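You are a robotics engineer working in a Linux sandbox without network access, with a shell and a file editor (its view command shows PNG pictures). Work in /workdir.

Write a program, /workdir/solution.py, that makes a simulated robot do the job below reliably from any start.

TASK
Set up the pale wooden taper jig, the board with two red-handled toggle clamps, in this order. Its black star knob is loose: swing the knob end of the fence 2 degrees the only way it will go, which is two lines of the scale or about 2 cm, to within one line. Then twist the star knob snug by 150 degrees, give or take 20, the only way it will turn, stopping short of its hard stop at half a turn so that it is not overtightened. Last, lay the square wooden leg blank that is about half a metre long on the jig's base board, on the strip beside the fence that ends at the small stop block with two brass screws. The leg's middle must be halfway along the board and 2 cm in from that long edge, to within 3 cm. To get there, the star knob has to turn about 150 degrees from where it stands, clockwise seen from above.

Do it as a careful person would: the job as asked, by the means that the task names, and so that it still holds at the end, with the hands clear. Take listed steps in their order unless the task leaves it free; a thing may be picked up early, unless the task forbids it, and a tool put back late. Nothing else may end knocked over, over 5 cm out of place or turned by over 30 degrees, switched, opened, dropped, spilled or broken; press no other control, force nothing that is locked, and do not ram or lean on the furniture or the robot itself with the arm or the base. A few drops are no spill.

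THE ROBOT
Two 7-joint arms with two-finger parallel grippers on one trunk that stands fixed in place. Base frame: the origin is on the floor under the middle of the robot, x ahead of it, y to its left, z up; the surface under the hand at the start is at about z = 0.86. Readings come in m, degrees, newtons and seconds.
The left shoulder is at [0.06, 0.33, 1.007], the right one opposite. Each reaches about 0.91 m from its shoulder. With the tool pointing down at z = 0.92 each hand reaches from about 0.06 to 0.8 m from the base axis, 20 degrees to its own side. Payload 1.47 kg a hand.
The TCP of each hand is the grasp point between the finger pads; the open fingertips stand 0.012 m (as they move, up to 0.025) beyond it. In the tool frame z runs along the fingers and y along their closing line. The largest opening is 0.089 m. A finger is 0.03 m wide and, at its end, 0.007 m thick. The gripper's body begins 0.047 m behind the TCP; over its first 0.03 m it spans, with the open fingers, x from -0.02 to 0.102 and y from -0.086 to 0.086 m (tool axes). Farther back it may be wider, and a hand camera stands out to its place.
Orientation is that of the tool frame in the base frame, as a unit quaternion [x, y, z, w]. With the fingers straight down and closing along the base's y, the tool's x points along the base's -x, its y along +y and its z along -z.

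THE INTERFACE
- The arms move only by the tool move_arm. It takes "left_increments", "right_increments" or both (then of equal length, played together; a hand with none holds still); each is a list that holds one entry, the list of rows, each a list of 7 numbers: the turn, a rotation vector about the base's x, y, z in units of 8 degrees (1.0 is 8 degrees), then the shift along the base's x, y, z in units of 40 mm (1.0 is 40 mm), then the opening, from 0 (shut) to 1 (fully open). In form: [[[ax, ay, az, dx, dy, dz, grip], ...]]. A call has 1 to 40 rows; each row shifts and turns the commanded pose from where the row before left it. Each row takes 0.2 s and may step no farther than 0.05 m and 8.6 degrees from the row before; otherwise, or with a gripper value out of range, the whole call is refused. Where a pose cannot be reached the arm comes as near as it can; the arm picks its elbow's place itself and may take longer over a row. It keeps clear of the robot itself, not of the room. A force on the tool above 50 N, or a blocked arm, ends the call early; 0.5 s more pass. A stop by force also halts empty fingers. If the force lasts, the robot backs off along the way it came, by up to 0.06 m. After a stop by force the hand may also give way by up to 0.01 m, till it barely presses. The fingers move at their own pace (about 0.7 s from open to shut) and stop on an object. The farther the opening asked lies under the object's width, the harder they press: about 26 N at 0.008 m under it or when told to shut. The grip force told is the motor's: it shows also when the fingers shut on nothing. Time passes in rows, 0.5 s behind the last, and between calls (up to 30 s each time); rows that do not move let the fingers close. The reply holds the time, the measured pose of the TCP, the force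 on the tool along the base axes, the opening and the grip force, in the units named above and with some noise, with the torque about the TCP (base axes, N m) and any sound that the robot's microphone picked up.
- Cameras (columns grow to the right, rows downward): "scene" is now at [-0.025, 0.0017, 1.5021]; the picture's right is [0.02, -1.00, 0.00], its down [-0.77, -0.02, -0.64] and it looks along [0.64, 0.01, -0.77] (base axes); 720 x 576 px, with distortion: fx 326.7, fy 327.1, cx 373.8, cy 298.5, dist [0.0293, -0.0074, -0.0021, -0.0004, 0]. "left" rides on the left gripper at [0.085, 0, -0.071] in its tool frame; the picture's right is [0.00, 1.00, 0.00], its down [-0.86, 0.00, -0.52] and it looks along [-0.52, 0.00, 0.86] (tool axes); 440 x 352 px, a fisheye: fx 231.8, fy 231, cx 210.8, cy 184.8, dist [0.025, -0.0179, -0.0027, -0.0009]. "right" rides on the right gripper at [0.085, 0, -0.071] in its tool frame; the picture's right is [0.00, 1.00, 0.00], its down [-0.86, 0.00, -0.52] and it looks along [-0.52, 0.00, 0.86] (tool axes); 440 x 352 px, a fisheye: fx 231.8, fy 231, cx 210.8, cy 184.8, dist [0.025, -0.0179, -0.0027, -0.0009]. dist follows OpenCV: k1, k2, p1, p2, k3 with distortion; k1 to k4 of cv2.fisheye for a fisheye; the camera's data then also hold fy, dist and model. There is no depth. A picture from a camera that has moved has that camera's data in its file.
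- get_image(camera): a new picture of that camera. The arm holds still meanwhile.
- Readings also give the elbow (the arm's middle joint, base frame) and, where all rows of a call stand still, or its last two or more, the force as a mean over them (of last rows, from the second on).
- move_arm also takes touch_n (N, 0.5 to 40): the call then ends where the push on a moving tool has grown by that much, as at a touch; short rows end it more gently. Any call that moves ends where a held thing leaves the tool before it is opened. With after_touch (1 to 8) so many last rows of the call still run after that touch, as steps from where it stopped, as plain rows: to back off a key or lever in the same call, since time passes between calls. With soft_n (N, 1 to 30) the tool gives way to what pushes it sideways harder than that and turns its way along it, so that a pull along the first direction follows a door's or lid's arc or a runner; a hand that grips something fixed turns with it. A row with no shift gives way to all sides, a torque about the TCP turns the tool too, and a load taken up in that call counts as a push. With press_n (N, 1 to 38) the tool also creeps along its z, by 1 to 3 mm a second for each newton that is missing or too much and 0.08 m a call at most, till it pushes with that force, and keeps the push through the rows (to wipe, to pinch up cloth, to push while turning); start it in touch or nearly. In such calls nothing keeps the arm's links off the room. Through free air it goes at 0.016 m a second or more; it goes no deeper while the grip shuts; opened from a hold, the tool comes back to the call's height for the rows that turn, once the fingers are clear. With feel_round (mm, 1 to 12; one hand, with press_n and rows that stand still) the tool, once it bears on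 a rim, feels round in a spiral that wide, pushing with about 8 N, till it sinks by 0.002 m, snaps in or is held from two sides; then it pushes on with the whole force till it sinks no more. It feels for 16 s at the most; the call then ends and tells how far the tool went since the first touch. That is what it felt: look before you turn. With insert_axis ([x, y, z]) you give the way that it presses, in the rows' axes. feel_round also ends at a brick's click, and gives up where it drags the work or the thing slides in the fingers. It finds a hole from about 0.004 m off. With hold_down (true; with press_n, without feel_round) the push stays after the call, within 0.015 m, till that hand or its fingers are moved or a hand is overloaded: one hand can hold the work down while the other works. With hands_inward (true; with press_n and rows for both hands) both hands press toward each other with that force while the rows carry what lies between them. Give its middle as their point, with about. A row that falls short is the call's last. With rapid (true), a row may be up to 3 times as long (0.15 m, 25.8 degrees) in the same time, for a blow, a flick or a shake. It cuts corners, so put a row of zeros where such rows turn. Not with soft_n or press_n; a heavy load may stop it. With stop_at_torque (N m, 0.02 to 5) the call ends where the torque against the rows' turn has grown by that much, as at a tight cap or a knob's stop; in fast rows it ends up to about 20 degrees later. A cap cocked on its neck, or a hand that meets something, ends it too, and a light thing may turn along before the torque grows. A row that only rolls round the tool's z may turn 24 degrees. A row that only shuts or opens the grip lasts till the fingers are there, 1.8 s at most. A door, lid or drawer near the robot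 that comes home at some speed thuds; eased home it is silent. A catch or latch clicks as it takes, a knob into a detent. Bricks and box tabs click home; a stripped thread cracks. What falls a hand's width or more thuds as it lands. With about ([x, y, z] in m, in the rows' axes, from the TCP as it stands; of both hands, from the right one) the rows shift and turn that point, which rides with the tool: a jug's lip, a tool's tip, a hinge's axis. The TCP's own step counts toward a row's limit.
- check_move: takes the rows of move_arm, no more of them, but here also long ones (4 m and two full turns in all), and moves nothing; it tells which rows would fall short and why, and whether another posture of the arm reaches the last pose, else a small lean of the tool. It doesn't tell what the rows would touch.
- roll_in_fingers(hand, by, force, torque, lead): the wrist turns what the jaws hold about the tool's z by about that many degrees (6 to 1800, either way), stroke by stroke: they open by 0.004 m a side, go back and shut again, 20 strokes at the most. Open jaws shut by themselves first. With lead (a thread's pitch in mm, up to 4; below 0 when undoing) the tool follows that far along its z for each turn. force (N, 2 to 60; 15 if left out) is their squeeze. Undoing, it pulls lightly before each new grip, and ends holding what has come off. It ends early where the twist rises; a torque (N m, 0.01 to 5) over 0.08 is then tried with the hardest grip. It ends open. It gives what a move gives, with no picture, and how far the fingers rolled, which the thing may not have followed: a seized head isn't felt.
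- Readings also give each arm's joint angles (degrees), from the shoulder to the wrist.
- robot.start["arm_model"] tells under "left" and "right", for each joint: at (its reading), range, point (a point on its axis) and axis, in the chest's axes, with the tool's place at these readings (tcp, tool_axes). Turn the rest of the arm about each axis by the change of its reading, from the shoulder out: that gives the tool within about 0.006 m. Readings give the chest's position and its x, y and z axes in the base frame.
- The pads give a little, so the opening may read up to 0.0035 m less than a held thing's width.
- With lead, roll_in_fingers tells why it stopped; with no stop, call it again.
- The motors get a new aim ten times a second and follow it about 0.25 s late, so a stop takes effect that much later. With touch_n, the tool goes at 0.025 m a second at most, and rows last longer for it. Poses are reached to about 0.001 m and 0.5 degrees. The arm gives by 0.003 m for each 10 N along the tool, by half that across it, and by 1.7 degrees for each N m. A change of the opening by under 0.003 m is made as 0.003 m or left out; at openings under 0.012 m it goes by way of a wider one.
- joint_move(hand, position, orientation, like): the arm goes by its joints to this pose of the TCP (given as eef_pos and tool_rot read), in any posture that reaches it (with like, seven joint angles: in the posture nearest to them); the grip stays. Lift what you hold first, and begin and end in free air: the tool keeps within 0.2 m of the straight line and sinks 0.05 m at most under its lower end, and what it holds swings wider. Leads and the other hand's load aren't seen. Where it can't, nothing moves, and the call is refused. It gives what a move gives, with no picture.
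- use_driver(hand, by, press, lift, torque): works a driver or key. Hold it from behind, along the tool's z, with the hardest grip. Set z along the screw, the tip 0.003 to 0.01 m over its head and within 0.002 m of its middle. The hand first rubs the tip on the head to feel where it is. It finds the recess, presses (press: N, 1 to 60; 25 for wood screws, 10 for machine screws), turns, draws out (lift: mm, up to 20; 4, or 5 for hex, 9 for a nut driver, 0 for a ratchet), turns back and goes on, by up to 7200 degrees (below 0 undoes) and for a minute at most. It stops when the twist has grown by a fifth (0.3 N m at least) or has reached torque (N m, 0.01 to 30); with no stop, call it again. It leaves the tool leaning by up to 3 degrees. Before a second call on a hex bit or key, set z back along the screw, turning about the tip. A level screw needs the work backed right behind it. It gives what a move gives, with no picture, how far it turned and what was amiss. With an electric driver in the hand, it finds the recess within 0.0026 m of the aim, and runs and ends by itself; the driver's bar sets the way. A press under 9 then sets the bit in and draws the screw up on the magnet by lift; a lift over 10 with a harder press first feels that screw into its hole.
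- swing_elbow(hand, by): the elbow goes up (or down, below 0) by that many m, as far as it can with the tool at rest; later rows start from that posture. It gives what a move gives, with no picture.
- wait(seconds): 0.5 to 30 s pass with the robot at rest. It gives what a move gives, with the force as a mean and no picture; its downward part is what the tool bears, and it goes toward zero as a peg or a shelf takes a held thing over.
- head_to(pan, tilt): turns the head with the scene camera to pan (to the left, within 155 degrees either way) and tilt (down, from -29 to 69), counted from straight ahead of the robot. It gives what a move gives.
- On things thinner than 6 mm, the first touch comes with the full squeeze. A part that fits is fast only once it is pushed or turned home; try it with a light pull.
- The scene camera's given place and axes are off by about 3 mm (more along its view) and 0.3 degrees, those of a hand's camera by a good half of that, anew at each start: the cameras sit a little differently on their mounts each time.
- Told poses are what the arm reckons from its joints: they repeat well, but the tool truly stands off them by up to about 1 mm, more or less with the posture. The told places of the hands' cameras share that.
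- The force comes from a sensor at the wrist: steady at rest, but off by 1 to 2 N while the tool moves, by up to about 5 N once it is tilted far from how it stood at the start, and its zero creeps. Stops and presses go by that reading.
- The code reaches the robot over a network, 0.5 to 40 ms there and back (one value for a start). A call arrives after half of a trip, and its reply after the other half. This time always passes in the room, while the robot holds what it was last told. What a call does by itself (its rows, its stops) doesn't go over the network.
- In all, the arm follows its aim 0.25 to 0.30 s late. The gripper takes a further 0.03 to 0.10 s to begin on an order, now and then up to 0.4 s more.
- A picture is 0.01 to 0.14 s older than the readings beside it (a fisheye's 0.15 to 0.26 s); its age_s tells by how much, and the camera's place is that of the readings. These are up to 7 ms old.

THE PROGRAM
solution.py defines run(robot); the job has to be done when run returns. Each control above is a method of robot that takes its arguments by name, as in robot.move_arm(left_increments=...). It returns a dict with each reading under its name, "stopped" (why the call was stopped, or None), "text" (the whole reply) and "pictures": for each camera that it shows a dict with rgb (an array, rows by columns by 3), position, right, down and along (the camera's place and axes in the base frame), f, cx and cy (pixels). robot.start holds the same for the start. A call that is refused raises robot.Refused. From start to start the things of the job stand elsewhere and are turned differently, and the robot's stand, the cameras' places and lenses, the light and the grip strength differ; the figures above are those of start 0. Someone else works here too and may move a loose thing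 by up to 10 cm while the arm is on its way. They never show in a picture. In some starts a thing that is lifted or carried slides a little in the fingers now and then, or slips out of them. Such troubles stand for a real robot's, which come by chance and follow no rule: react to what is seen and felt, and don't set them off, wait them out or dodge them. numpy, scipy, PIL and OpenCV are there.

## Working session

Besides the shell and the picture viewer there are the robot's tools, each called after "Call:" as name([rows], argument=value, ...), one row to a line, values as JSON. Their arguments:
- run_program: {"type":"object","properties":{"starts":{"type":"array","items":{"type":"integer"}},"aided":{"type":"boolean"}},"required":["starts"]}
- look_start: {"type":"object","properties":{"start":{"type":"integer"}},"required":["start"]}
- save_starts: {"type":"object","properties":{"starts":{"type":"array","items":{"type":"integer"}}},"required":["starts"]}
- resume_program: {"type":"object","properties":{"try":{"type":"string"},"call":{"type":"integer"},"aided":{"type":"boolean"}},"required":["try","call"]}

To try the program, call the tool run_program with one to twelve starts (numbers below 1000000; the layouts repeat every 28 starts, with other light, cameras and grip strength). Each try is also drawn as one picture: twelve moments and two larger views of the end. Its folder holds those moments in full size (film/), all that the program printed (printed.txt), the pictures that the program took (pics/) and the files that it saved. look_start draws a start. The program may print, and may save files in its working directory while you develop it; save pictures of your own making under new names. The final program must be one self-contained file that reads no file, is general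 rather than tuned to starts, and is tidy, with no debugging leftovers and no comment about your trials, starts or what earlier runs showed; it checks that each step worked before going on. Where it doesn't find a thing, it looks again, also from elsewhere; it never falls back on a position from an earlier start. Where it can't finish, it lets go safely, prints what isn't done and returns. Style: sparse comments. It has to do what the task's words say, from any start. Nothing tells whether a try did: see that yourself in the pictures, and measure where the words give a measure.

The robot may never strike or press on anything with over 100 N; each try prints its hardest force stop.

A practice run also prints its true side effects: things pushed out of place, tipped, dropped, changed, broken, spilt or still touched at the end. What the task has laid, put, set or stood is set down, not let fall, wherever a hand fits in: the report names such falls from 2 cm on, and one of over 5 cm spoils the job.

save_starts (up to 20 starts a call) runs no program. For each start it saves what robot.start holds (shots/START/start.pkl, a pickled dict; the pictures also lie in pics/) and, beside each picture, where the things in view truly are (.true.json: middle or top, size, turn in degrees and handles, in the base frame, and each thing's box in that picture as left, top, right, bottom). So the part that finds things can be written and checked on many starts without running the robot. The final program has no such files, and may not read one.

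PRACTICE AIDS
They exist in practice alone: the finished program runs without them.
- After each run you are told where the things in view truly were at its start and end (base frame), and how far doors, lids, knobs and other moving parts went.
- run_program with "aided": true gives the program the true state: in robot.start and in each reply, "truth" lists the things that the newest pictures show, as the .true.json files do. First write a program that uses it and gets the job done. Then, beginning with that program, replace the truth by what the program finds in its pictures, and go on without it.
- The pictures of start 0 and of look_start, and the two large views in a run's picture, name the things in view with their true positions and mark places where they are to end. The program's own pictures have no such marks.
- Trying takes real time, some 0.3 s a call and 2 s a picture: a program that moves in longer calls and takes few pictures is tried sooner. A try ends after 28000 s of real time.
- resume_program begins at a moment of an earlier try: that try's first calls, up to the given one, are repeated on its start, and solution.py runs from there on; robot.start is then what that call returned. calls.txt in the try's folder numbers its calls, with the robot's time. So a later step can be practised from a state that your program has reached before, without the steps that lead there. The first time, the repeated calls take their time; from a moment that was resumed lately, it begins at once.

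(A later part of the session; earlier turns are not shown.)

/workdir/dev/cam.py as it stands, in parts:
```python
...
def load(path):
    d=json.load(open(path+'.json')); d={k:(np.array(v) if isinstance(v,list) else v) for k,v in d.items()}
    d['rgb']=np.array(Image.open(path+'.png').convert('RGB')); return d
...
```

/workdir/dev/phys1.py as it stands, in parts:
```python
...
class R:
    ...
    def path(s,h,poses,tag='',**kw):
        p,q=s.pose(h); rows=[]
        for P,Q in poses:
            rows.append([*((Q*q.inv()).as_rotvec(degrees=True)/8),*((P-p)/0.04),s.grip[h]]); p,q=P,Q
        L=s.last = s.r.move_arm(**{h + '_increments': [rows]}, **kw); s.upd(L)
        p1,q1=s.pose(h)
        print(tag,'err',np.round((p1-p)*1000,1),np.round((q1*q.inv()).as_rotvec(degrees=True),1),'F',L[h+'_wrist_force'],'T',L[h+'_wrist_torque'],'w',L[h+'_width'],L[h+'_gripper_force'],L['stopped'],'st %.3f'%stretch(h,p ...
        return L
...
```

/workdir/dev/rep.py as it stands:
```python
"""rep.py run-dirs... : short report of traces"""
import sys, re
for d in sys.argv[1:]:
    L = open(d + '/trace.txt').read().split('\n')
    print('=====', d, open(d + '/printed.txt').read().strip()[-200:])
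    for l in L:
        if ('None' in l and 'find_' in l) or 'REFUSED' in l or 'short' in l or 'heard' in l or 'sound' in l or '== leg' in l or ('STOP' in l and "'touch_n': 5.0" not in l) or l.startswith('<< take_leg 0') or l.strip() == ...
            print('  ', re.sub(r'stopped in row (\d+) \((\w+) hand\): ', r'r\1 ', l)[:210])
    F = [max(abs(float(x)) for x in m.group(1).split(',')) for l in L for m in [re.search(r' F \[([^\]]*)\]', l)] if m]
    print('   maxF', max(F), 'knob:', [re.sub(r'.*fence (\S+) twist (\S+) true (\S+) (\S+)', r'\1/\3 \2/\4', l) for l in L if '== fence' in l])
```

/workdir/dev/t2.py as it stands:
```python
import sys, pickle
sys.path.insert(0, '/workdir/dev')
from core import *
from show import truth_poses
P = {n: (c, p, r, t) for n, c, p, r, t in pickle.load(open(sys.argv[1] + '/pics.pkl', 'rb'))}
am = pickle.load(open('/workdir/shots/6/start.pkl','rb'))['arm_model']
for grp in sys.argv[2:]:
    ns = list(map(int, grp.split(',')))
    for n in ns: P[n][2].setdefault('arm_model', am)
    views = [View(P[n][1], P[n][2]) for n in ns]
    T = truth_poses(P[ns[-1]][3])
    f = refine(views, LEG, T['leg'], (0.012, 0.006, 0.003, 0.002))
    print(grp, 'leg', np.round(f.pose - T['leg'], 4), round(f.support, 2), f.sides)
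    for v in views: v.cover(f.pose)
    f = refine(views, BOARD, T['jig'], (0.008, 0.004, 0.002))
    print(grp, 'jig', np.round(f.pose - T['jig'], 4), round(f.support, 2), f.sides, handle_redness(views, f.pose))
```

Call:
run_program(starts=[0,2,3,8,15,17], aided=true)

```text
start 0: the program ran to its end; ended at 188 s after 120 calls; force stops 0; side effects: none; picture: runs/010_start0/film.png
truly, at the start (base frame, m): jig fence middle [0.56, -0.023, 0.897], turned to 0.0 degrees (shut 0.0, open 5.0); star knob middle [0.56, -0.268, 0.934], turned to -0.0 degrees (shut 180.0, open 0.0); footboard leg middle [0.413, 0.122, 0.882], turned -90.0 degrees; taper jig middle [0.583, -0.02, 0.884], turned -90.0 degrees; left toggle arm middle [0.538, 0.11, 0.965], turned to 87.2 degrees (shut -1.0, open 92.0); right toggle arm middle [0.538, -0.14, 0.965], turned to 87.2 degrees (shut -1.0, open 92.0); left toggle clamp middle [0.611, 0.11, 0.953], turned to 62.0 degrees (shut -3.0, open 62.0); right toggle clamp middle [0.611, -0.14, 0.953], turned to 62.0 degrees (shut -3.0, open 62.0); inner rail clamp crank middle [0.523, -0.452, 0.937], turned to -900.0 degrees (shut 1800.0, open -2925.0)
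truly, at the end (base frame, m): jig fence middle [0.551, -0.022, 0.897], turned to 2.0 degrees (shut 0.0, open 5.0); star knob middle [0.542, -0.267, 0.934], turned to 149.8 degrees (shut 180.0, open 0.0); footboard leg middle [0.476, -0.02, 0.9], turned -92.0 degrees; taper jig middle [0.583, -0.02, 0.884], turned -90.0 degrees; outer rail clamp crank middle [0.523, -0.666, 0.943], turned to -900.0 degrees (shut 1800.0, open -2925.0); cotton rag middle [0.321, -0.571, 0.861], its own corners [[0.178, -0.445, 0.861], [0.193, -0.704, 0.862], [0.456, -0.693, 0.861], [0.441, -0.434, 0.862]], 100% lying open
truly, parts that move: jig fence turns from 0 (shut) to 5 (open) degrees: 0 at the start, 0 to 2 on the way, 2 at the end; star knob turns from 180 (shut) to 0 (open) degrees: -0 at the start, -0 to 149.8 on the way, 149.8 at the end; left toggle arm turns from -1 (shut) to 92 (open) degrees: 87.2 at the start, 87.2 to 87.2 on the way, 87.2 at the end; right toggle arm turns from -1 (shut) to 92 (open) degrees: 87.2 at the start, 87.2 to 87.2 on the way, 87.2 at the end; left toggle clamp turns from -3 (shut) to 62 (open) degrees: 62 at the start, 62 to 62 on the way, 62 at the end; right toggle clamp turns from -3 (shut) to 62 (open) degrees: 62 at the start, 62 to 62 on the way, 62 at the end; inner rail clamp crank turns from 1800 (shut) to -2925 (open) degrees: -900 at the start, -900 to -900 on the way, -900 at the end; outer rail clamp crank turns from 1800 (shut) to -2925 (open) degrees: -900 at the start, -900 to -900 on the way, -900 at the end
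Done: fence swung 2.1 degrees, knob twisted 150 degrees, leg 2 mm off halfway and 14 mm in from the edge.

start 2: the program ran to its end; ended at 166 s after 106 calls; force stops 0; side effects: none; picture: runs/010_start2/film.png
truly, at the start (base frame, m): jig fence middle [0.76, 0.127, 0.897], turned to 0.0 degrees (shut 0.0, open 5.0); star knob middle [0.76, -0.118, 0.934], turned to -0.0 degrees (shut 180.0, open 0.0); footboard leg middle [0.552, 0.326, 0.882], turned -90.0 degrees; taper jig middle [0.783, 0.13, 0.884], turned -90.0 degrees; right toggle arm middle [0.738, 0.01, 0.965], turned to 87.2 degrees (shut -1.0, open 92.0)
truly, at the end (base frame, m): jig fence middle [0.75, 0.127, 0.897], turned to 2.3 degrees (shut 0.0, open 5.0); star knob middle [0.74, -0.117, 0.934], turned to 149.5 degrees (shut 180.0, open 0.0); footboard leg middle [0.685, 0.129, 0.9], turned -92.0 degrees; taper jig middle [0.783, 0.13, 0.884], turned -90.0 degrees
truly, parts that move: jig fence turns from 0 (shut) to 5 (open) degrees: 0 at the start, 0 to 2.3 on the way, 2.3 at the end; star knob turns from 180 (shut) to 0 (open) degrees: -0 at the start, -0 to 149.5 on the way, 149.5 at the end; right toggle arm turns from -1 (shut) to 92 (open) degrees: 87.2 at the start, 87.2 to 87.2 on the way, 87.2 at the end; inner rail clamp crank turns from 1800 (shut) to -2925 (open) degrees: -900 at the start, -900 to -900 on the way, -900 at the end; right toggle clamp turns from -3 (shut) to 62 (open) degrees: 62 at the start, 62 to 62 on the way, 62 at the end; inner rail clamp jaw slides from 16 (shut) to -26 (open) mm: -8 at the start, -8 to -8 on the way, -8 at the end; left toggle arm turns from -1 (shut) to 92 (open) degrees: 87.2 at the start,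 87.2 to 87.2 on the way, 87.2 at the end; chuck turns from 0 (shut) to 360 (open) degrees: -0 at the start, -0 to -0 on the way, -0 at the end
Done: fence swung 2.3 degrees, knob twisted 150 degrees, leg 1 mm off halfway and 19 mm in from the edge.

start 3: the program ran to its end; ended at 363 s after 232 calls; force stops 0; side effects: none; picture: runs/010_start3/film.png
truly, at the start (base frame, m): jig fence middle [0.56, 0.077, 0.897], turned to 0.0 degrees (shut 0.0, open 5.0); star knob middle [0.56, -0.168, 0.934], turned to -0.0 degrees (shut 180.0, open 0.0); footboard leg middle [0.328, 0.19, 0.882], turned -90.0 degrees; taper jig middle [0.583, 0.08, 0.884], turned -90.0 degrees; left toggle arm middle [0.538, 0.21, 0.965], turned to 87.2 degrees (shut -1.0, open 92.0); right toggle arm middle [0.538, -0.04, 0.965], turned to 87.2 degrees (shut -1.0, open 92.0); inner rail clamp crank middle [0.523, -0.352, 0.937], turned to -900.0 degrees (shut 1800.0, open -2925.0); left toggle clamp middle [0.611, 0.21, 0.953], turned to 62.0 degrees (shut -3.0, open 62.0); right toggle clamp middle [0.611, -0.04, 0.953], turned to 62.0 degrees (shut -3.0, open 62.0); near heel screw middle [0.486, 0.37, 0.903], slid to 0.0 (shut -0.025, open 0.014); inner rail clamp jaw middle [0.625, -0.35, 0.923], slid to -0.008 (shut 0.016, open -0.026); cotton rag middle [0.322, -0.471, 0.861], its own corners [[0.178, -0.345, 0.861], [0.193, -0.604, 0.862], [0.456, -0.593, 0.861], [0.441, -0.334, 0.862]], 100% lying open
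truly, at the end (base frame, m): jig fence middle [0.549, 0.08, 0.897], turned to 2.2 degrees (shut 0.0, open 5.0); star knob middle [0.538, -0.165, 0.934], turned to 5.7 degrees (shut 180.0, open 0.0); footboard leg middle [0.328, 0.19, 0.882], turned -90.0 degrees; taper jig middle [0.582, 0.082, 0.884], turned -90.0 degrees; outer rail clamp crank middle [0.523, -0.566, 0.943], turned to -900.0 degrees (shut 1800.0, open -2925.0)
truly, parts that move: jig fence turns from 0 (shut) to 5 (open) degrees: 0 at the start, 0 to 2.9 on the way, 2.2 at the end; star knob turns from 180 (shut) to 0 (open) degrees: -0 at the start, -0 to 149.7 on the way, 5.7 at the end; left toggle arm turns from -1 (shut) to 92 (open) degrees: 87.2 at the start, 87.2 to 87.2 on the way, 87.2 at the end; right toggle arm turns from -1 (shut) to 92 (open) degrees: 87.2 at the start, 87.2 to 87.2 on the way, 87.2 at the end; inner rail clamp crank turns from 1800 (shut) to -2925 (open) degrees: -900 at the start, -900 to -900 on the way, -900 at the end; left toggle clamp turns from -3 (shut) to 62 (open) degrees: 62 at the start, 62 to 62 on the way, 62 at the end; right toggle clamp turns from -3 (shut) to 62 (open) degrees: 62 at the start, 62 to 62 on the way, 62 at the end; near heel screw slides from -25 (shut) to 14 (open) mm: 0 at the start, 0 to 0 on the way, 0 at the end
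Not done: snugging the star knob, laying the leg blank (the fence does not stay at its line).

start 8: the program ran to its end; ended at 171 s after 112 calls; force stops 0; side effects: none; picture: runs/010_start8/film.png
truly, at the start (base frame, m): jig fence middle [0.627, -0.5, 0.897], turned to 0.0 degrees (shut 0.0, open 5.0); star knob middle [0.486, -0.7, 0.934], turned to 0.0 degrees (shut 180.0, open 0.0); footboard leg middle [0.445, -0.235, 0.882], turned -135.0 degrees; taper jig middle [0.647, -0.511, 0.884], turned -125.0 degrees; right toggle arm middle [0.542, -0.583, 0.965], turned to 87.2 degrees (shut -1.0, open 92.0); right toggle clamp middle [0.601, -0.625, 0.953], turned to 62.0 degrees (shut -3.0, open 62.0); inner rail clamp crank middle [0.298, -0.796, 0.937], turned to -900.0 degrees (shut 1800.0, open -2925.0); left toggle arm middle [0.685, -0.379, 0.965], turned to 87.2 degrees (shut -1.0, open 92.0); inner rail clamp jaw middle [0.371, -0.866, 0.923], slid to -0.008 (shut 0.016, open -0.026)
truly, at the end (base frame, m): jig fence middle [0.619, -0.495, 0.897], turned to 2.1 degrees (shut 0.0, open 5.0); star knob middle [0.472, -0.69, 0.934], turned to 149.8 degrees (shut 180.0, open 0.0); footboard leg middle [0.567, -0.454, 0.9], turned -127.0 degrees; taper jig middle [0.647, -0.511, 0.884], turned -125.0 degrees; outer rail clamp crank middle [0.147, -0.947, 0.943], turned to -900.0 degrees (shut 1800.0, open -2925.0); cotton rag middle [0.071, -0.738, 0.861], its own corners [[0.059, -0.547, 0.861], [-0.114, -0.741, 0.862], [0.079, -0.919, 0.861], [0.253, -0.725, 0.862]], 100% lying open
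truly, parts that move: jig fence turns from 0 (shut) to 5 (open) degrees: 0 at the start, 0 to 2.1 on the way, 2.1 at the end; star knob turns from 180 (shut) to 0 (open) degrees: 0 at the start, 0 to 149.8 on the way, 149.8 at the end; right toggle arm turns from -1 (shut) to 92 (open) degrees: 87.2 at the start, 87.2 to 87.2 on the way, 87.2 at the end; right toggle clamp turns from -3 (shut) to 62 (open) degrees: 62 at the start, 62 to 62 on the way, 62 at the end; inner rail clamp crank turns from 1800 (shut) to -2925 (open) degrees: -900 at the start, -900 to -900 on the way, -900 at the end; left toggle arm turns from -1 (shut) to 92 (open) degrees: 87.2 at the start, 87.2 to 87.2 on the way, 87.2 at the end; inner rail clamp jaw slides from 16 (shut) to -26 (open) mm: -8 at the start, -8 to -8 on the way, -8 at the end; outer rail clamp crank turns from 1800 (shut) to -2925 (open) degrees: -900 at the start, -900 to -900 on the way, -900 at the end
Done: fence swung 2.2 degrees, knob twisted 150 degrees, leg -0 mm off halfway and 20 mm in from the edge.

start 15: the program ran to its end; ended at 171 s after 107 calls; force stops 0; side effects: none; picture: runs/010_start15/film.png
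truly, at the start (base frame, m): jig fence middle [0.647, 0.088, 0.897], turned to 0.0 degrees (shut 0.0, open 5.0); star knob middle [0.647, -0.157, 0.934], turned to 0.0 degrees (shut 180.0, open 0.0); footboard leg middle [0.359, 0.178, 0.882], turned -90.0 degrees; taper jig middle [0.67, 0.091, 0.884], turned -90.0 degrees; glue brush middle [0.665, 0.646, 0.866], turned -98.0 degrees; wood chip middle [0.66, 0.505, 0.861], turned 50.0 degrees; near heel screw middle [0.573, 0.381, 0.903], slid to 0.0 (shut -0.025, open 0.014); upper right bar clamp crank middle [0.742, 0.837, 0.961], turned to -0.7 degrees (shut 1800.0, open -2925.0); right bar clamp crank middle [0.742, 0.486, 0.944], turned to -0.6 degrees (shut 1800.0, open -2925.0); right toggle arm middle [0.625, -0.029, 0.965], turned to 87.2 degrees (shut -1.0, open 92.0); sanding block middle [0.775, 0.61, 0.875], turned -20.0 degrees; glue cup middle [0.775, 0.75, 0.886], turned -90.0 degrees; inner rail clamp crank middle [0.623, -0.352, 0.937], turned to -900.0 degrees (shut 1800.0, open -2925.0); right toggle clamp middle [0.698, -0.029, 0.953], turned to 62.0 degrees (shut -3.0, open 62.0); cotton rag middle [0.422, -0.472, 0.861], its own corners [[0.278, -0.345, 0.861], [0.293, -0.604, 0.862], [0.556, -0.593, 0.861], [0.541, -0.334, 0.862]], 100% lying open; upper right bar clamp jaw middle [0.843, 0.836, 0.975], slid to -0.0001 (shut 0.016, open -0.026)
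truly, at the end (base frame, m): jig fence middle [0.636, 0.088, 0.897], turned to 2.4 degrees (shut 0.0, open 5.0); star knob middle [0.626, -0.156, 0.934], turned to 150.1 degrees (shut 180.0, open 0.0); footboard leg middle [0.574, 0.093, 0.9], turned -92.0 degrees; taper jig middle [0.67, 0.091, 0.884], turned -90.0 degrees
truly, parts that move: jig fence turns from 0 (shut) to 5 (open) degrees: 0 at the start, 0 to 2.4 on the way, 2.4 at the end; star knob turns from 180 (shut) to 0 (open) degrees: 0 at the start, 0 to 150.1 on the way, 150.1 at the end; near heel screw slides from -25 (shut) to 14 (open) mm: 0 at the start, 0 to 0 on the way, 0 at the end; upper right bar clamp crank turns from 1800 (shut) to -2925 (open) degrees: -0.7 at the start, -0.7 to -0.7 on the way, -0.7 at the end; right bar clamp crank turns from 1800 (shut) to -2925 (open) degrees: -0.6 at the start, -0.6 to -0.6 on the way, -0.6 at the end; right toggle arm turns from -1 (shut) to 92 (open) degrees: 87.2 at the start, 87.2 to 87.2 on the way, 87.2 at the end; inner rail clamp crank turns from 1800 (shut) to -2925 (open) degrees: -900 at the start, -900 to -900 on the way, -900 at the end; right toggle clamp turns from -3 (shut) to 62 (open) degrees: 62 at the start, 62 to 62 on the way, 62 at the end
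Done: fence swung 2.4 degrees, knob twisted 150 degrees, leg -2 mm off halfway and 23 mm in from the edge.

start 17: the program ran to its end; ended at 192 s after 147 calls; force stops 0; side effects: none; picture: runs/010_start17/film.png
truly, at the start (base frame, m): jig fence middle [0.553, 0.592, 0.897], turned to 0.0 degrees (shut 0.0, open 5.0); star knob middle [0.726, 0.419, 0.934], turned to -0.0 degrees (shut 180.0, open 0.0); footboard leg middle [0.329, 0.437, 0.882], turned -45.0 degrees; taper jig middle [0.568, 0.61, 0.884], turned -45.0 degrees; left toggle arm middle [0.444, 0.671, 0.965], turned to 87.2 degrees (shut -1.0, open 92.0); right bar clamp crank middle [0.321, 0.939, 0.944], turned to -0.6 degrees (shut 1800.0, open -2925.0); wood chip middle [0.251, 0.895, 0.861], turned 95.0 degrees; left toggle clamp middle [0.495, 0.722, 0.953], turned to 62.0 degrees (shut -3.0, open 62.0); glue brush middle [0.154, 0.998, 0.866], turned -53.0 degrees
truly, at the end (base frame, m): jig fence middle [0.547, 0.587, 0.897], turned to 1.9 degrees (shut 0.0, open 5.0); star knob middle [0.715, 0.409, 0.934], turned to 150.3 degrees (shut 180.0, open 0.0); footboard leg middle [0.329, 0.437, 0.882], turned -45.0 degrees; taper jig middle [0.567, 0.611, 0.884], turned -45.0 degrees
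truly, parts that move: jig fence turns from 0 (shut) to 5 (open) degrees: 0 at the start, 0 to 1.9 on the way, 1.9 at the end; star knob turns from 180 (shut) to 0 (open) degrees: -0 at the start, -0 to 150.3 on the way, 150.3 at the end; left toggle arm turns from -1 (shut) to 92 (open) degrees: 87.2 at the start, 87.2 to 87.2 on the way, 87.2 at the end; right bar clamp crank turns from 1800 (shut) to -2925 (open) degrees: -0.6 at the start, -0.6 to -0.6 on the way, -0.6 at the end; left toggle clamp turns from -3 (shut) to 62 (open) degrees: 62 at the start, 62 to 62 on the way, 62 at the end; right toggle arm turns from -1 (shut) to 92 (open) degrees: 87.2 at the start, 87.2 to 87.2 on the way, 87.2 at the end; right toggle clamp turns from -3 (shut) to 62 (open) degrees: 62 at the start, 62 to 62 on the way, 62 at the end; inner rail clamp crank turns from 1800 (shut) to -2925 (open) degrees: -900 at the start, -900 to -900 on the way, -900 at the end
Not done: laying the leg blank (the leg blank and the jig are not to be seen together).
```

```bash
cd /workdir && python3 dev/rep.py runs/010_start{0,2,8,15,17} | cut -c1-260; grep -v "move_arm.* w 0.0\(6\|8\)" runs/010_start3/trace.txt | cut -c1-170 | sed -n 1,110p
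```

```text
===== runs/010_start0 Done: fence swung 2.1 degrees, knob twisted 150 degrees, leg 2 mm off halfway and 14 mm in from the edge.
      == leg local [-137.0, -50.6] z 0.8563 yaw -0.0 grip ['right', 180, 15]
      == leg local [-2.7, 14.1] z 0.877 yaw -2.1 grip ['right', 180, 15]
       find_leg None 
   << take_leg 0.0
      == leg local [-3.3, 14.6] z 0.878 yaw -2.2 grip ['right', 180, 15]
       find_leg None 
   << take_leg 0.0
      == leg local [0.3, 14.7] z 0.8776 yaw -2.2 grip ['right', 180, 15]
       find_leg None 
   << take_leg 0.0
      == leg local [2.5, 14.5] z 0.8773 yaw -2.1 grip ['right', 180, 15]
   maxF 4.6 knob: ['-0.13/0.0 0.0/-0.0', '1.82/2.0 0.4/0.4', '1.87/2.0 0.4/0.4', '1.76/1.9 50.4/50.4', '1.88/2.0 100.1/100.1', '1.97/2.0 149.9/149.8']
===== runs/010_start2 Done: fence swung 2.3 degrees, knob twisted 150 degrees, leg 1 mm off halfway and 19 mm in from the edge.
      == leg local [-196.5, -113.0] z 0.8568 yaw 0.1 grip ['left', 0, 15]
      == leg local [1.5, 8.8] z 0.8784 yaw -2.2 grip ['left', 0, 15]
      == leg local [1.4, 19.0] z 0.8778 yaw -1.9 grip ['left', 0, 15]
   maxF 5.5 knob: ['0.04/0.0 0.0/-0.0', '2.01/2.0 0.2/0.0', '2.00/2.0 -0.0/0.0', '2.14/2.1 49.8/50.0', '2.33/2.3 99.0/99.1', '2.31/2.3 149.6/149.5']
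===== runs/010_start8 Done: fence swung 2.2 degrees, knob twisted 150 degrees, leg -0 mm off halfway and 20 mm in from the edge.
      == leg local [-112.9, -207.7] z 0.8581 yaw -10.1 grip ['right', 180, 15]
      == leg local [0.3, 12.7] z 0.8793 yaw -1.9 grip ['right', 180, 15]
      == leg local [-0.2, 20.3] z 0.879 yaw -2.0 grip ['right', 180, 15]
   maxF 5.8 knob: ['-0.07/0.0 0.0/0.0', '1.97/2.0 -0.0/0.0', '1.97/2.0 0.0/0.0', '2.00/2.0 50.4/50.2', '2.06/2.1 100.0/100.0', '2.10/2.1 149.6/149.8']
===== runs/010_start15 Done: fence swung 2.4 degrees, knob twisted 150 degrees, leg -2 mm off halfway and 23 mm in from the edge.
      == leg local [-87.2, -196.0] z 0.8594 yaw -0.0 grip ['right', 180, 15]
      == leg local [0.5, 10.9] z 0.8807 yaw -2.2 grip ['right', 180, 15]
      == leg local [-2.1, 23.0] z 0.8809 yaw -2.1 grip ['right', 180, 15]
   maxF 5.5 knob: ['0.01/0.0 0.0/0.0', '1.93/1.9 0.8/0.7', '1.93/1.9 0.7/0.7', '2.13/2.1 49.3/49.5', '2.37/2.4 98.8/99.0', '2.40/2.4 150.1/150.1']
===== runs/010_start17 Not done: laying the leg blank (the leg blank and the jig are not to be seen together).
       find_leg None 
       find_leg None 
       find_leg None 
       find_leg None 
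       find_leg None 
       find_leg None 
       find_leg None 
       find_leg None 
       find_leg None 
       find_leg None 
       find_leg None 
       find_leg None 
       find_leg None 
       find_leg None 
       find_leg None 
       find_leg None 
       find_leg None 
       find_leg None 
       find_leg None 
       find_leg None 
       find_leg None 
   maxF 3.0 knob: ['-0.28/0.0 0.0/-0.0', '1.63/1.9 0.1/0.0', '1.61/1.9 0.3/0.0', '1.57/1.9 50.5/50.5', '1.48/1.9 100.7/100.7', '1.63/1.9 150.3/150.3']
2 joint_move l t 4.8 [0.0861, 0.83, 1.2102] F [0.3, 0.0, -0.4] w 0.0887 [-83, -8, -4, 92, 0, 76, 0]   
4 joint_move r t 9.5 [0.3462, -0.7397, 1.2099] F [0.4, -0.1, 0.0] w 0.0887 [-54, -8, -1, 92, 0, 76, 0]   
>> search_jig
5 head_to r t 10.7 [0.3466, -0.7393, 1.2099] F [0.4, -0.1, 0.0] w 0.0887 [-54, -8, -1, 92, 0, 76, 0]   
6 pic scene
    find_jig [0.59, 0.0778, -90.124, 0.86, -0.0] ERR [7.0, -2.2] yaw -0.1 z 0.0
7 head_to r t 11.9 [0.3466, -0.7393, 1.2099] F [0.5, -0.1, 0.0] w 0.0887 [-54, -8, -1, 92, 0, 76, 0]   
<< search_jig 
>> look_at_knob
8 joint_move r t 14.8 [0.4894, -0.1955, 1.2098] F [0.5, -0.2, -0.5] w 0.0887 [17, -18, 0, 102, 0, 76, 0]   
10 pic right
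    find_jig [0.5796, 0.0844, -90.1196, 0.86, -0.0] ERR [-3.4, 4.4] yaw -0.1 z -0.0
    find_knob [0.5591, -0.1645, 17.8878, 0.932, 0.0] ERR [-0.9, 3.5]
   == fence -0.34 twist 0.0 true 0.0 -0.0
>> take_knob
13 pic right
    find_knob [0.5601, -0.1644, 18.6646, 0.932, 0.0] ERR [0.1, 3.6]
15 pic right
    find_knob [0.5585, -0.1655, 17.1288, 0.932, 0.0] ERR [-1.5, 2.5]
17 move_arm r t 28.1 [0.5593, -0.17, 0.9481] F [1.0, 0.1, -0.4] w 0.0394 [8, 0, 8, 127, 11, 35, -28]   
<< take_knob [0.5604, -0.1666]
18 move_arm r t 30.5 [0.542, -0.1695, 0.9481] F [0.7, -2.2, -0.4] w 0.0394 [9, -3, 8, 130, 11, 34, -25] {'touch_n': 12.0}  
>> look_at_knob
23 pic right
    find_jig [0.579, 0.0851, -90.2211, 0.86, -0.0] ERR [-4.0, 5.1] yaw -0.2 z -0.0
    find_knob [0.541, -0.164, 15.9139, 0.932, 0.0] ERR [-1.0, 3.0]
   == fence 1.63 twist -0.1 true 2.1 0.0
>> look_at_knob
25 pic right
    find_jig [0.5794, 0.0847, -90.185, 0.86, -0.0] ERR [-3.6, 4.7] yaw -0.2 z -0.0
    find_knob [0.5411, -0.1637, 15.8447, 0.932, -0.0] ERR [-0.9, 3.3]
   == fence 1.69 twist -0.1 true 2.1 0.0
>> take_knob
28 pic right
    find_knob [0.5428, -0.1639, 16.486, 0.932, 0.0] ERR [0.8, 3.1]
30 pic right
    find_knob [0.5407, -0.165, 15.2424, 0.932, 0.0] ERR [-1.3, 2.0]
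32 move_arm r t 49.6 [0.5402, -0.169, 0.9479] F [0.7, -3.5, -0.3] w 0.0394 [-1, -4, 18, 131, 12, 34, -25]   
<< take_knob [0.5429, -0.1665]
33 move_arm r t 52.8 [0.5386, -0.1686, 0.9478] F [0.3, -6.9, -0.4] w 0.0394 [-3, -2, 25, 128, -18, 40, 52] {'stop_at_torque': 1.2}  
>> look_at_knob
38 pic right
    find_jig [0.5797, 0.0851, -90.1669, 0.86, -0.0] ERR [-3.3, 5.1] yaw -0.2 z -0.0
    find_knob [0.5384, -0.1633, 37.548, 0.932, -0.0] ERR [-0.6, 3.7]
   == fence 2.04 twist 49.9 true 2.4 49.9
>> take_knob
41 pic right
    find_knob [0.5389, -0.1639, 38.5831, 0.932, 0.0] ERR [-0.1, 3.1]
43 pic right
    find_knob [0.5377, -0.1653, 36.739, 0.932, 0.0] ERR [-1.3, 1.7]
45 move_arm r t 70.0 [0.5388, -0.1677, 0.9479] F [0.2, -2.9, -0.6] w 0.0401 [9, -2, 6, 127, 20, 41, -54]   
<< take_knob [0.5396, -0.1659]
46 move_arm r t 73.1 [0.5364, -0.1684, 0.948] F [0.1, -6.4, -0.4] w 0.0401 [7, -4, 13, 132, -7, 34, 20] {'stop_at_torque': 1.2}  
>> look_at_knob
51 pic right
    find_jig [0.578, 0.085, -90.0725, 0.86, -0.0] ERR [-5.0, 5.0] yaw -0.1 z -0.0
    find_knob [0.5344, -0.163, -11.5032, 0.932, 0.0] ERR [-1.6, 4.0]
   == fence 2.36 twist 98.7 true 2.8 98.5
>> take_knob
54 pic right
    find_knob [0.5351, -0.1634, -12.2971, 0.932, 0.0] ERR [-0.9, 3.6]
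56 pic right
    find_knob [0.5339, -0.1651, -10.5685, 0.932, 0.0] ERR [-2.1, 1.9]
58 move_arm r t 90.9 [0.5327, -0.1663, 0.948] F [2.0, -3.2, 1.2] w 0.0405 [10, -4, 7, 131, 15, 36, -36]   
<< take_knob [0.5361, -0.1654]
59 move_arm r t 94.0 [0.5342, -0.1645, 0.948] F [2.4, -6.0, 0.7] w 0.0408 [6, -3, 16, 130, -16, 37, 42] {'stop_at_torque': 1.2}  
>> look_at_knob
64 pic right
    find_jig [0.5787, 0.0848, -90.2497, 0.86, -0.0] ERR [-3.3, 4.8] yaw -0.2 z -0.0
    find_knob [0.5339, -0.1631, 9.2688, 0.932, 0.0] ERR [-1.1, 2.9]
   == fence 2.41 twist 149.7 true 2.8 149.5
>> look_at_knob
66 pic right
    find_jig [0.5785, 0.0852, -90.2845, 0.86, -0.0] ERR [-3.5, 5.2] yaw -0.3 z -0.0
    find_knob [0.5338, -0.1628, 9.3501, 0.932, 0.0] ERR [-1.2, 3.2]
   == fence 2.38 twist 149.7 true 2.8 149.5
>> take_knob
69 pic right
    find_knob [0.5333, -0.1642, 9.8166, 0.932, 0.0] ERR [-1.7, 1.8]
71 pic right
    find_knob [0.534, -0.1632, 10.1231, 0.932, 0.0] ERR [-1.0, 2.8]
73 move_arm r t 113.1 [0.5305, -0.1637, 0.9481] F [-1.8, -4.3, 0.5] w 0.0408 [16, -4, 7, 130, -16, 38, 43]   
<< take_knob [0.5346, -0.1645]
74 move_arm r t 116.2 [0.5301, -0.1676, 0.948] F [-2.6, -6.1, 0.2] w 0.0408 [19, -5, -2, 132, 11, 35, -30] {'stop_at_torque': 1.2}  
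>> look_at_knob
79 pic right
    find_jig [0.5785, 0.0857, -90.2506, 0.86, -0.0] ERR [-4.5, 4.7] yaw -0.3 z -0.0
    find_knob [0.534, -0.1624, -15.4327, 0.932, 0.0] ERR [-1.0, 3.6]
   == fence 2.37 twist 102.5 true 2.8 102.3
>> take_knob
82 pic right
    find_knob [0.5337, -0.1646, -14.5492, 0.932, 0.0] ERR [-1.3, 1.4]
84 pic right
    find_knob [0.5344, -0.1626, -17.7993, 0.932, 0.0] ERR [-0.6, 3.4]
86 move_arm r t 135.2 [0.5328, -0.1676, 0.9475] F [1.0, -4.6, -0.4] w 0.0401 [17, -4, 4, 132, -10, 34, 25]   
<< take_knob [0.536, -0.1643]
87 move_arm r t 138.3 [0.5345, -0.1687, 0.9475] F [0.2, -5.2, 0.7] w 0.0401 [19, -3, -4, 129, 18, 39, -46] {'stop_at_torque': 1.2}  
>> look_at_knob
92 pic right
    find_jig [0.5787, 0.0865, -90.4259, 0.86, -0.0] ERR [-4.3, 5.5] yaw -0.4 z -0.0
    find_knob [0.5334, -0.1619, 32.5134, 0.932, 0.0] ERR [-1.6, 3.1]
   == fence 2.37 twist 54.4 true 2.8 54.5
>> take_knob
95 pic right
    find_knob [0.5333, -0.1635, 32.886, 0.932, 0.0] ERR [-1.7, 1.5]
97 pic right
    find_knob [0.5347, -0.1622, 30.5591, 0.932, 0.0] ERR [-0.3, 2.8]
99 move_arm r t 156.9 [0.531, -0.1656, 0.9473] F [0.0, -5.0, -0.1] w 0.0394 [9, -2, 15, 127, -20, 42, 59]   
<< take_knob [0.5352, -0.1643]
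100 move_arm r t 160.1 [0.533, -0.1689, 0.9472] F [0.4, -6.3, -0.1] w 0.0394 [11, -5, 7, 133, 5, 33, -10] {'stop_at_torque': 1.2}  
```

```bash
cd /workdir && grep -B3 "find_leg" runs/010_start0/trace.txt | grep -v move_arm | cut -c1-120 | sed -n 14,40p; awk '/>> look_at_leg/{f=1} f' runs/010_start17/trace.txt | cut -c1-150 | head -60
```

```text
>> sight_load
79 pic right
80 pic scene
    find_leg [0.4066, 0.126, -90.0372, 0.8902, 0.0002] ERR [-2.4, 4.0] yaw -0.0 z -2.3
--
>> sight_load
82 pic right
83 pic scene
    find_leg [0.4043, -0.0134, -92.0915, 0.8916, -0.0029] ERR [-2.7, 4.6] yaw -0.1 z -2.9
--
90 pic right
91 pic scene
    find_leg [0.4764, -0.0135, 87.9477, 0.877, -0.0005] ERR [0.4, 6.5] yaw -0.1 z -0.5
--
94 pic right
95 pic scene
    find_leg None 
--
99 pic right
100 pic scene
    find_leg [0.4769, -0.0129, 87.8188, 0.878, -0.0018] ERR [0.9, 7.1] yaw -0.2 z 0.5
--
103 pic right
104 pic scene
    find_leg None 
--
108 pic right
>> look_at_leg
63 move_arm l t 108.1 [0.6905, 0.3875, 1.1706] F [-0.3, 0.4, 0.1] w 0.0887 [-7, 14, 12, 77, -28, 68, 54]   
64 joint_move l t 110.8 [-0.1522, 0.7825, 1.2106] F [0.1, 0.2, 0.0] w 0.0887 [-111, -8, -4, 92, -1, 76, 0]   
65 head_to r t 111.8 [0.3474, -0.7391, 1.2099] F [-0.7, 0.5, 0.6] w 0.0887 [-52, -8, -2, 92, 0, 76, 0]   
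66 pic scene
    find_leg None 
67 head_to r t 113.3 [0.3474, -0.7391, 1.2099] F [-0.6, 0.6, 0.7] w 0.0887 [-52, -8, -2, 92, 0, 76, 0]   
68 pic scene
    find_leg None 
69 head_to r t 115.2 [0.3474, -0.7391, 1.2099] F [-0.7, 0.6, 0.6] w 0.0887 [-52, -8, -2, 92, 0, 76, 0]   
70 pic scene
    find_leg None 
71 head_to r t 116.7 [0.3474, -0.7391, 1.2099] F [-0.7, 0.5, 0.7] w 0.0887 [-52, -8, -2, 92, 0, 76, 0]   
72 pic scene
    find_leg None 
73 joint_move l t 119.2 [0.4623, 0.5314, 1.2101] F [-0.3, 0.3, 0.3] w 0.0887 [-26, -18, 0, 102, 0, 76, 0]   
74 move_arm l t 120.3 [0.4766, 0.5417, 1.2138] F [-0.2, 0.2, 0.1] w 0.0887 [-26, -24, 0, 113, 0, 58, 0]   
75 pic left
    find_leg [0.6629, 0.8165, 134.2933, 0.8695, -0.0127] ERR [333.9, 379.5] yaw -0.7 z 10.0
76 head_to r t 121.4 [0.3475, -0.7391, 1.2099] F [-0.6, 0.6, 0.4] w 0.0887 [-52, -8, -2, 92, 0, 76, 0]   
77 move_arm l t 124.5 [0.6384, 0.7946, 1.1139] F [-0.3, 0.3, 0.3] w 0.0887 [-33, 31, -7, 63, 1, 53, 6]   
78 pic left
79 pic scene
    find_leg None 
80 move_arm l t 125.7 [0.6567, 0.8131, 1.1142] F [-0.2, -0.1, 0.5] w 0.0887 [-35, 40, -7, 49, 2, 58, 5]   
81 pic left
82 pic scene
    find_leg None 
>> search_jig
83 move_arm l t 127.1 [0.6322, 0.7926, 1.1701] F [-0.3, 0.2, 0.2] w 0.0887 [-34, 34, -7, 50, 1, 64, 5]   
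84 joint_move l t 129.3 [-0.1515, 0.7827, 1.2102] F [0.0, -0.5, 0.1] w 0.0887 [-111, -8, -4, 93, -1, 75, 0]   
85 head_to r t 130.3 [0.3475, -0.7392, 1.2098] F [-0.4, 0.5, 0.4] w 0.0887 [-52, -8, -2, 92, 0, 76, 0]   
86 pic scene
    find_jig [0.5756, 0.6142, -45.4616, 0.86, -0.0] ERR [8.6, 3.2] yaw -0.5 z -0.0
87 head_to r t 131.4 [0.3475, -0.7392, 1.2098] F [-0.3, 0.6, 0.3] w 0.0887 [-52, -8, -2, 92, 0, 76, 0]   
<< search_jig 
88 head_to r t 132.4 [0.3475, -0.7392, 1.2098] F [-0.3, 0.5, 0.4] w 0.0887 [-52, -8, -2, 92, 0, 76, 0]   
89 pic scene
    find_leg None 
90 head_to r t 133.9 [0.3475, -0.7392, 1.2098] F [-0.3, 0.6, 0.4] w 0.0887 [-52, -8, -2, 92, 0, 76, 0]   
91 pic scene
    find_leg None 
92 head_to r t 135.8 [0.3475, -0.7392, 1.2098] F [-0.3, 0.6, 0.4] w 0.0887 [-52, -8, -2, 92, 0, 76, 0]   
93 pic scene
    find_leg None 
94 head_to r t 137.3 [0.3475, -0.7392, 1.2098] F [-0.4, 0.6, 0.4] w 0.0887 [-52, -8, -2, 92, 0, 76, 0]   
95 pic scene
    find_leg None 
96 joint_move l t 139.9 [0.4616, 0.533, 1.2096] F [-0.3, 0.4, 0.1] w 0.0887 [-26, -18, -1, 101, 0, 76, 0]   
97 move_arm l t 141.0 [0.4763, 0.5409, 1.2147] F [-0.2, 0.3, 0.2] w 0.0887 [-26, -24, 0, 113, 0, 58, 0]   
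98 pic left
    find_leg [0.6633, 0.8168, 134.4153, 0.8696, -0.009] ERR [334.3, 379.8] yaw -0.6 z 10.1
99 head_to r t 142.1 [0.3473, -0.7392, 1.2098] F [-0.7, 0.3, 0.5] w 0.0887 [-52, -8, -2, 92, 0, 76, 0]   
100 move_arm l t 145.2 [0.6396, 0.7943, 1.1139] F [-0.4, 0.2, 0.4] w 0.0887 [-33, 32, -8, 63, 0, 53, 6]   
101 pic left
102 pic scene
    find_leg None 
>> search_jig
103 move_arm l t 146.4 [0.6364, 0.792, 1.1699] F [-0.2, 0.2, 0.0] w 0.0887 [-34, 35, -7, 48, 1, 64, 6]   
104 joint_move l t 148.8 [-0.1516, 0.7825, 1.2102] F [0.1, -0.1, 0.1] w 0.0887 [-112, -8, -3, 92, -1, 76, 0]   
```

```bash
cd /workdir && python3 dev/show.py runs/010_start17 66,75 dev/a.png; python3 dev/show.py runs/010_start0 94,95 dev/b.png; python3 -c "
import cv2,numpy as np
cv2.imwrite('dev/show.png',np.vstack([cv2.imread('dev/a.png'),cv2.imread('dev/b.png')]))"; python3 dev/t2.py runs/010_start0 94 95 94,95;  python3 dev/t2.py runs/010_start17 66 75
```

```text
94 leg [-8.000e-04  0.000e+00  9.308e-01  1.420e-02  8.990e-02] 0.72 [1 1 0 0]
94 jig [-0.008   0.     -0.1537 -0.     -0.    ] 1.0 [0 1 0 0] [[nan nan]]
95 leg [ 0.      0.0024  0.1127  0.0032 -0.0029] 0.96 [1 1 1 1]
95 jig [ 4.20e-03  3.00e-04 -4.39e-01  0.00e+00 -0.00e+00] 0.95 [1 1 1 1] [[0.6009078       nan]]
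94,95 leg [-0.0024 -0.0016  0.1754  0.0048  0.0162] 0.45 [ 1 -1  1 -1]
94,95 jig [-0.008  -0.0005 -0.1706 -0.     -0.    ] 0.62 [-1  1  1  1] [[0.6120962       nan]]
66 leg [0.0025 0.001  0.0329 0.002  0.002 ] 1.0 [1 1 0 1]
66 jig [0.0052 0.0023 0.2547 0.     0.    ] 1.0 [1 1 0 1] [[      nan 0.6111618]]
75 leg [-0.0013 -0.0013  0.2367 -0.0104  0.0101] 0.92 [1 1 0 0]
75 jig [-0.0013  0.001   0.0675 -0.     -0.    ] 0.99 [1 1 1 1] [[0.69346744 0.6440806 ]]
```

View /workdir/dev/show.png

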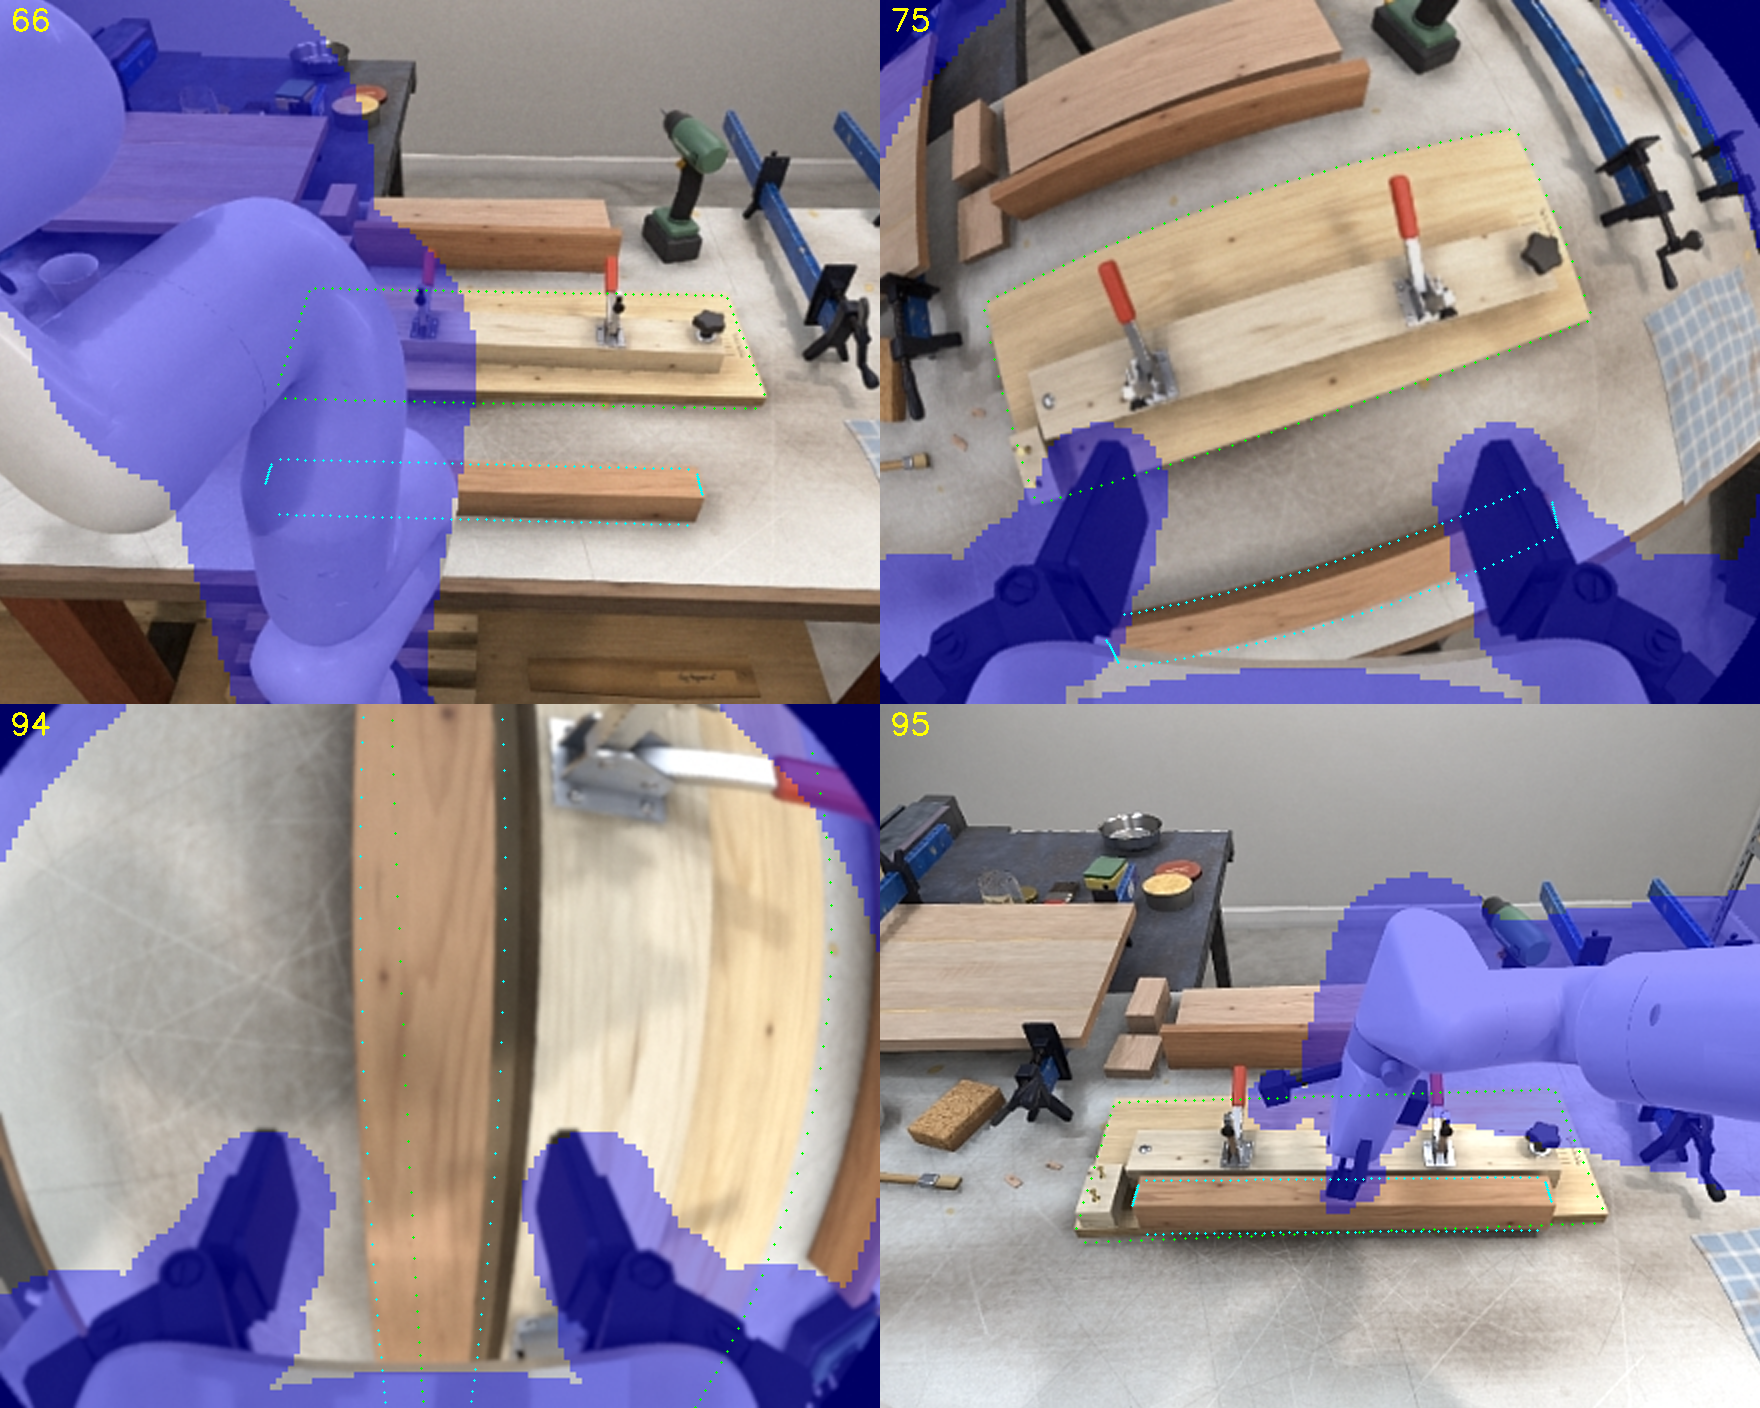

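```bash
cd /workdir && cat > dev/prof.py <<'EOF'
import sys, pickle
sys.path.insert(0, '/workdir/dev')
from core import *
for run, n, row, c0, c1 in (('010_start0', 94, 130, 168, 285), ('009_start6', 95, 130, 168, 285), ('010_start0', 94, 40, 168, 285)):
    P = {n: (c, p, r, t) for n, c, p, r, t in pickle.load(open('runs/' + run + '/pics.pkl', 'rb'))}
    rgb = cv2.GaussianBlur(np.asarray(P[n][1]['rgb'], np.float32), (0, 0), 0.8)[row - 2:row + 3].mean(0)
    print(run, n)
    for c in list(range(170, 184, 2)) + [210] + list(range(238, 276, 2)):
        r, g, b = rgb[c]
        print(c, rgb[c].round(), 'log15 %.2f  log60 %.2f  log150 %.2f' % (np.log((r + 15) / (g + 15)), np.log((r + 60) / (g + 60)), np.log((r + 150) / (g + 150))), 'hue %.2f' % (np.log((r + 15) / (g + 15)) - 0.5 * np.log((g + 15) / (b + 15))))
EOF
python3 dev/prof.py | head -56
```

```text
010_start0 94
170 [104.  98.  92.] log15 0.05  log60 0.03  log150 0.02 hue 0.02
172 [95. 89. 83.] log15 0.06  log60 0.04  log150 0.02 hue 0.02
174 [97. 87. 78.] log15 0.09  log60 0.07  log150 0.04 hue 0.05
176 [133. 112.  93.] log15 0.16  log60 0.12  log150 0.08 hue 0.08
178 [174. 143. 114.] log15 0.18  log60 0.15  log150 0.10 hue 0.08
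180 [184. 149. 118.] log15 0.19  log60 0.16  log150 0.11 hue 0.09
182 [187. 151. 120.] log15 0.19  log60 0.16  log150 0.11 hue 0.09
210 [178. 141. 111.] log15 0.21  log60 0.17  log150 0.12 hue 0.10
238 [176. 139. 109.] log15 0.21  log60 0.17  log150 0.12 hue 0.10
240 [182. 145. 115.] log15 0.21  log60 0.17  log150 0.12 hue 0.10
242 [192. 155. 124.] log15 0.20  log60 0.16  log150 0.12 hue 0.10
244 [191. 155. 124.] log15 0.19  log60 0.16  log150 0.11 hue 0.09
246 [151. 123.  98.] log15 0.19  log60 0.14  log150 0.10 hue 0.08
248 [96. 80. 61.] log15 0.16  log60 0.11  log150 0.07 hue 0.05
250 [82. 72. 57.] log15 0.11  log60 0.07  log150 0.04 hue 0.02
252 [81. 72. 58.] log15 0.10  log60 0.06  log150 0.04 hue 0.00
254 [79. 70. 57.] log15 0.10  log60 0.07  log150 0.04 hue 0.01
256 [79. 71. 57.] log15 0.10  log60 0.06  log150 0.04 hue 0.01
258 [74. 66. 53.] log15 0.10  log60 0.07  log150 0.04 hue 0.02
260 [63. 54. 42.] log15 0.12  log60 0.08  log150 0.04 hue 0.03
262 [62. 52. 40.] log15 0.14  log60 0.09  log150 0.05 hue 0.04
264 [64. 53. 42.] log15 0.14  log60 0.09  log150 0.05 hue 0.05
266 [65. 55. 43.] log15 0.14  log60 0.09  log150 0.05 hue 0.05
268 [87. 78. 64.] log15 0.10  log60 0.07  log150 0.04 hue 0.02
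270 [162. 152. 134.] log15 0.06  log60 0.04  log150 0.03 hue 0.00
272 [206. 195. 174.] log15 0.05  log60 0.04  log150 0.03 hue -0.00
274 [212. 202. 181.] log15 0.04  log60 0.04  log150 0.03 hue -0.01
009_start6 95
170 [95. 89. 81.] log15 0.06  log60 0.04  log150 0.03 hue 0.02
172 [92. 85. 78.] log15 0.06  log60 0.04  log150 0.03 hue 0.03
174 [86. 79. 72.] log15 0.07  log60 0.05  log150 0.03 hue 0.03
176 [84. 77. 69.] log15 0.07  log60 0.05  log150 0.03 hue 0.03
178 [88. 77. 66.] log15 0.12  log60 0.08  log150 0.05 hue 0.05
180 [126. 102.  81.] log15 0.19  log60 0.14  log150 0.09 hue 0.10
182 [152. 119.  91.] log15 0.22  log60 0.17  log150 0.12 hue 0.10
210 [156. 121.  92.] log15 0.23  log60 0.18  log150 0.12 hue 0.11
238 [150. 115.  87.] log15 0.24  log60 0.19  log150 0.13 hue 0.12
240 [158. 124.  95.] log15 0.22  log60 0.17  log150 0.12 hue 0.11
242 [161. 126.  97.] log15 0.22  log60 0.17  log150 0.12 hue 0.10
244 [159. 124.  96.] log15 0.22  log60 0.17  log150 0.12 hue 0.11
246 [140. 111.  86.] log15 0.21  log60 0.16  log150 0.11 hue 0.10
248 [87. 70. 51.] log15 0.18  log60 0.12  log150 0.08 hue 0.06
250 [69. 59. 45.] log15 0.13  log60 0.09  log150 0.05 hue 0.03
252 [69. 60. 46.] log15 0.12  log60 0.08  log150 0.04 hue 0.02
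254 [68. 60. 45.] log15 0.11  log60 0.07  log150 0.04 hue 0.00
256 [67. 58. 45.] log15 0.12  log60 0.07  log150 0.04 hue 0.02
258 [54. 44. 33.] log15 0.16  log60 0.09  log150 0.05 hue 0.05
260 [48. 37. 27.] log15 0.19  log60 0.11  log150 0.06 hue 0.09
262 [49. 39. 28.] log15 0.17  log60 0.09  log150 0.05 hue 0.04
264 [47. 37. 26.] log15 0.17  log60 0.09  log150 0.05 hue 0.04
266 [61. 51. 38.] log15 0.14  log60 0.09  log150 0.05 hue 0.03
268 [141. 129. 113.] log15 0.08  log60 0.06  log150 0.04 hue 0.01
270 [181. 167. 147.] log15 0.07  log60 0.06  log150 0.04 hue 0.01
272 [184. 170. 148.] log15 0.08  log60 0.06  log150 0.04 hue 0.01
274 [188. 174. 152.] log15 0.07  log60 0.06  log150 0.04 hue 0.01
```

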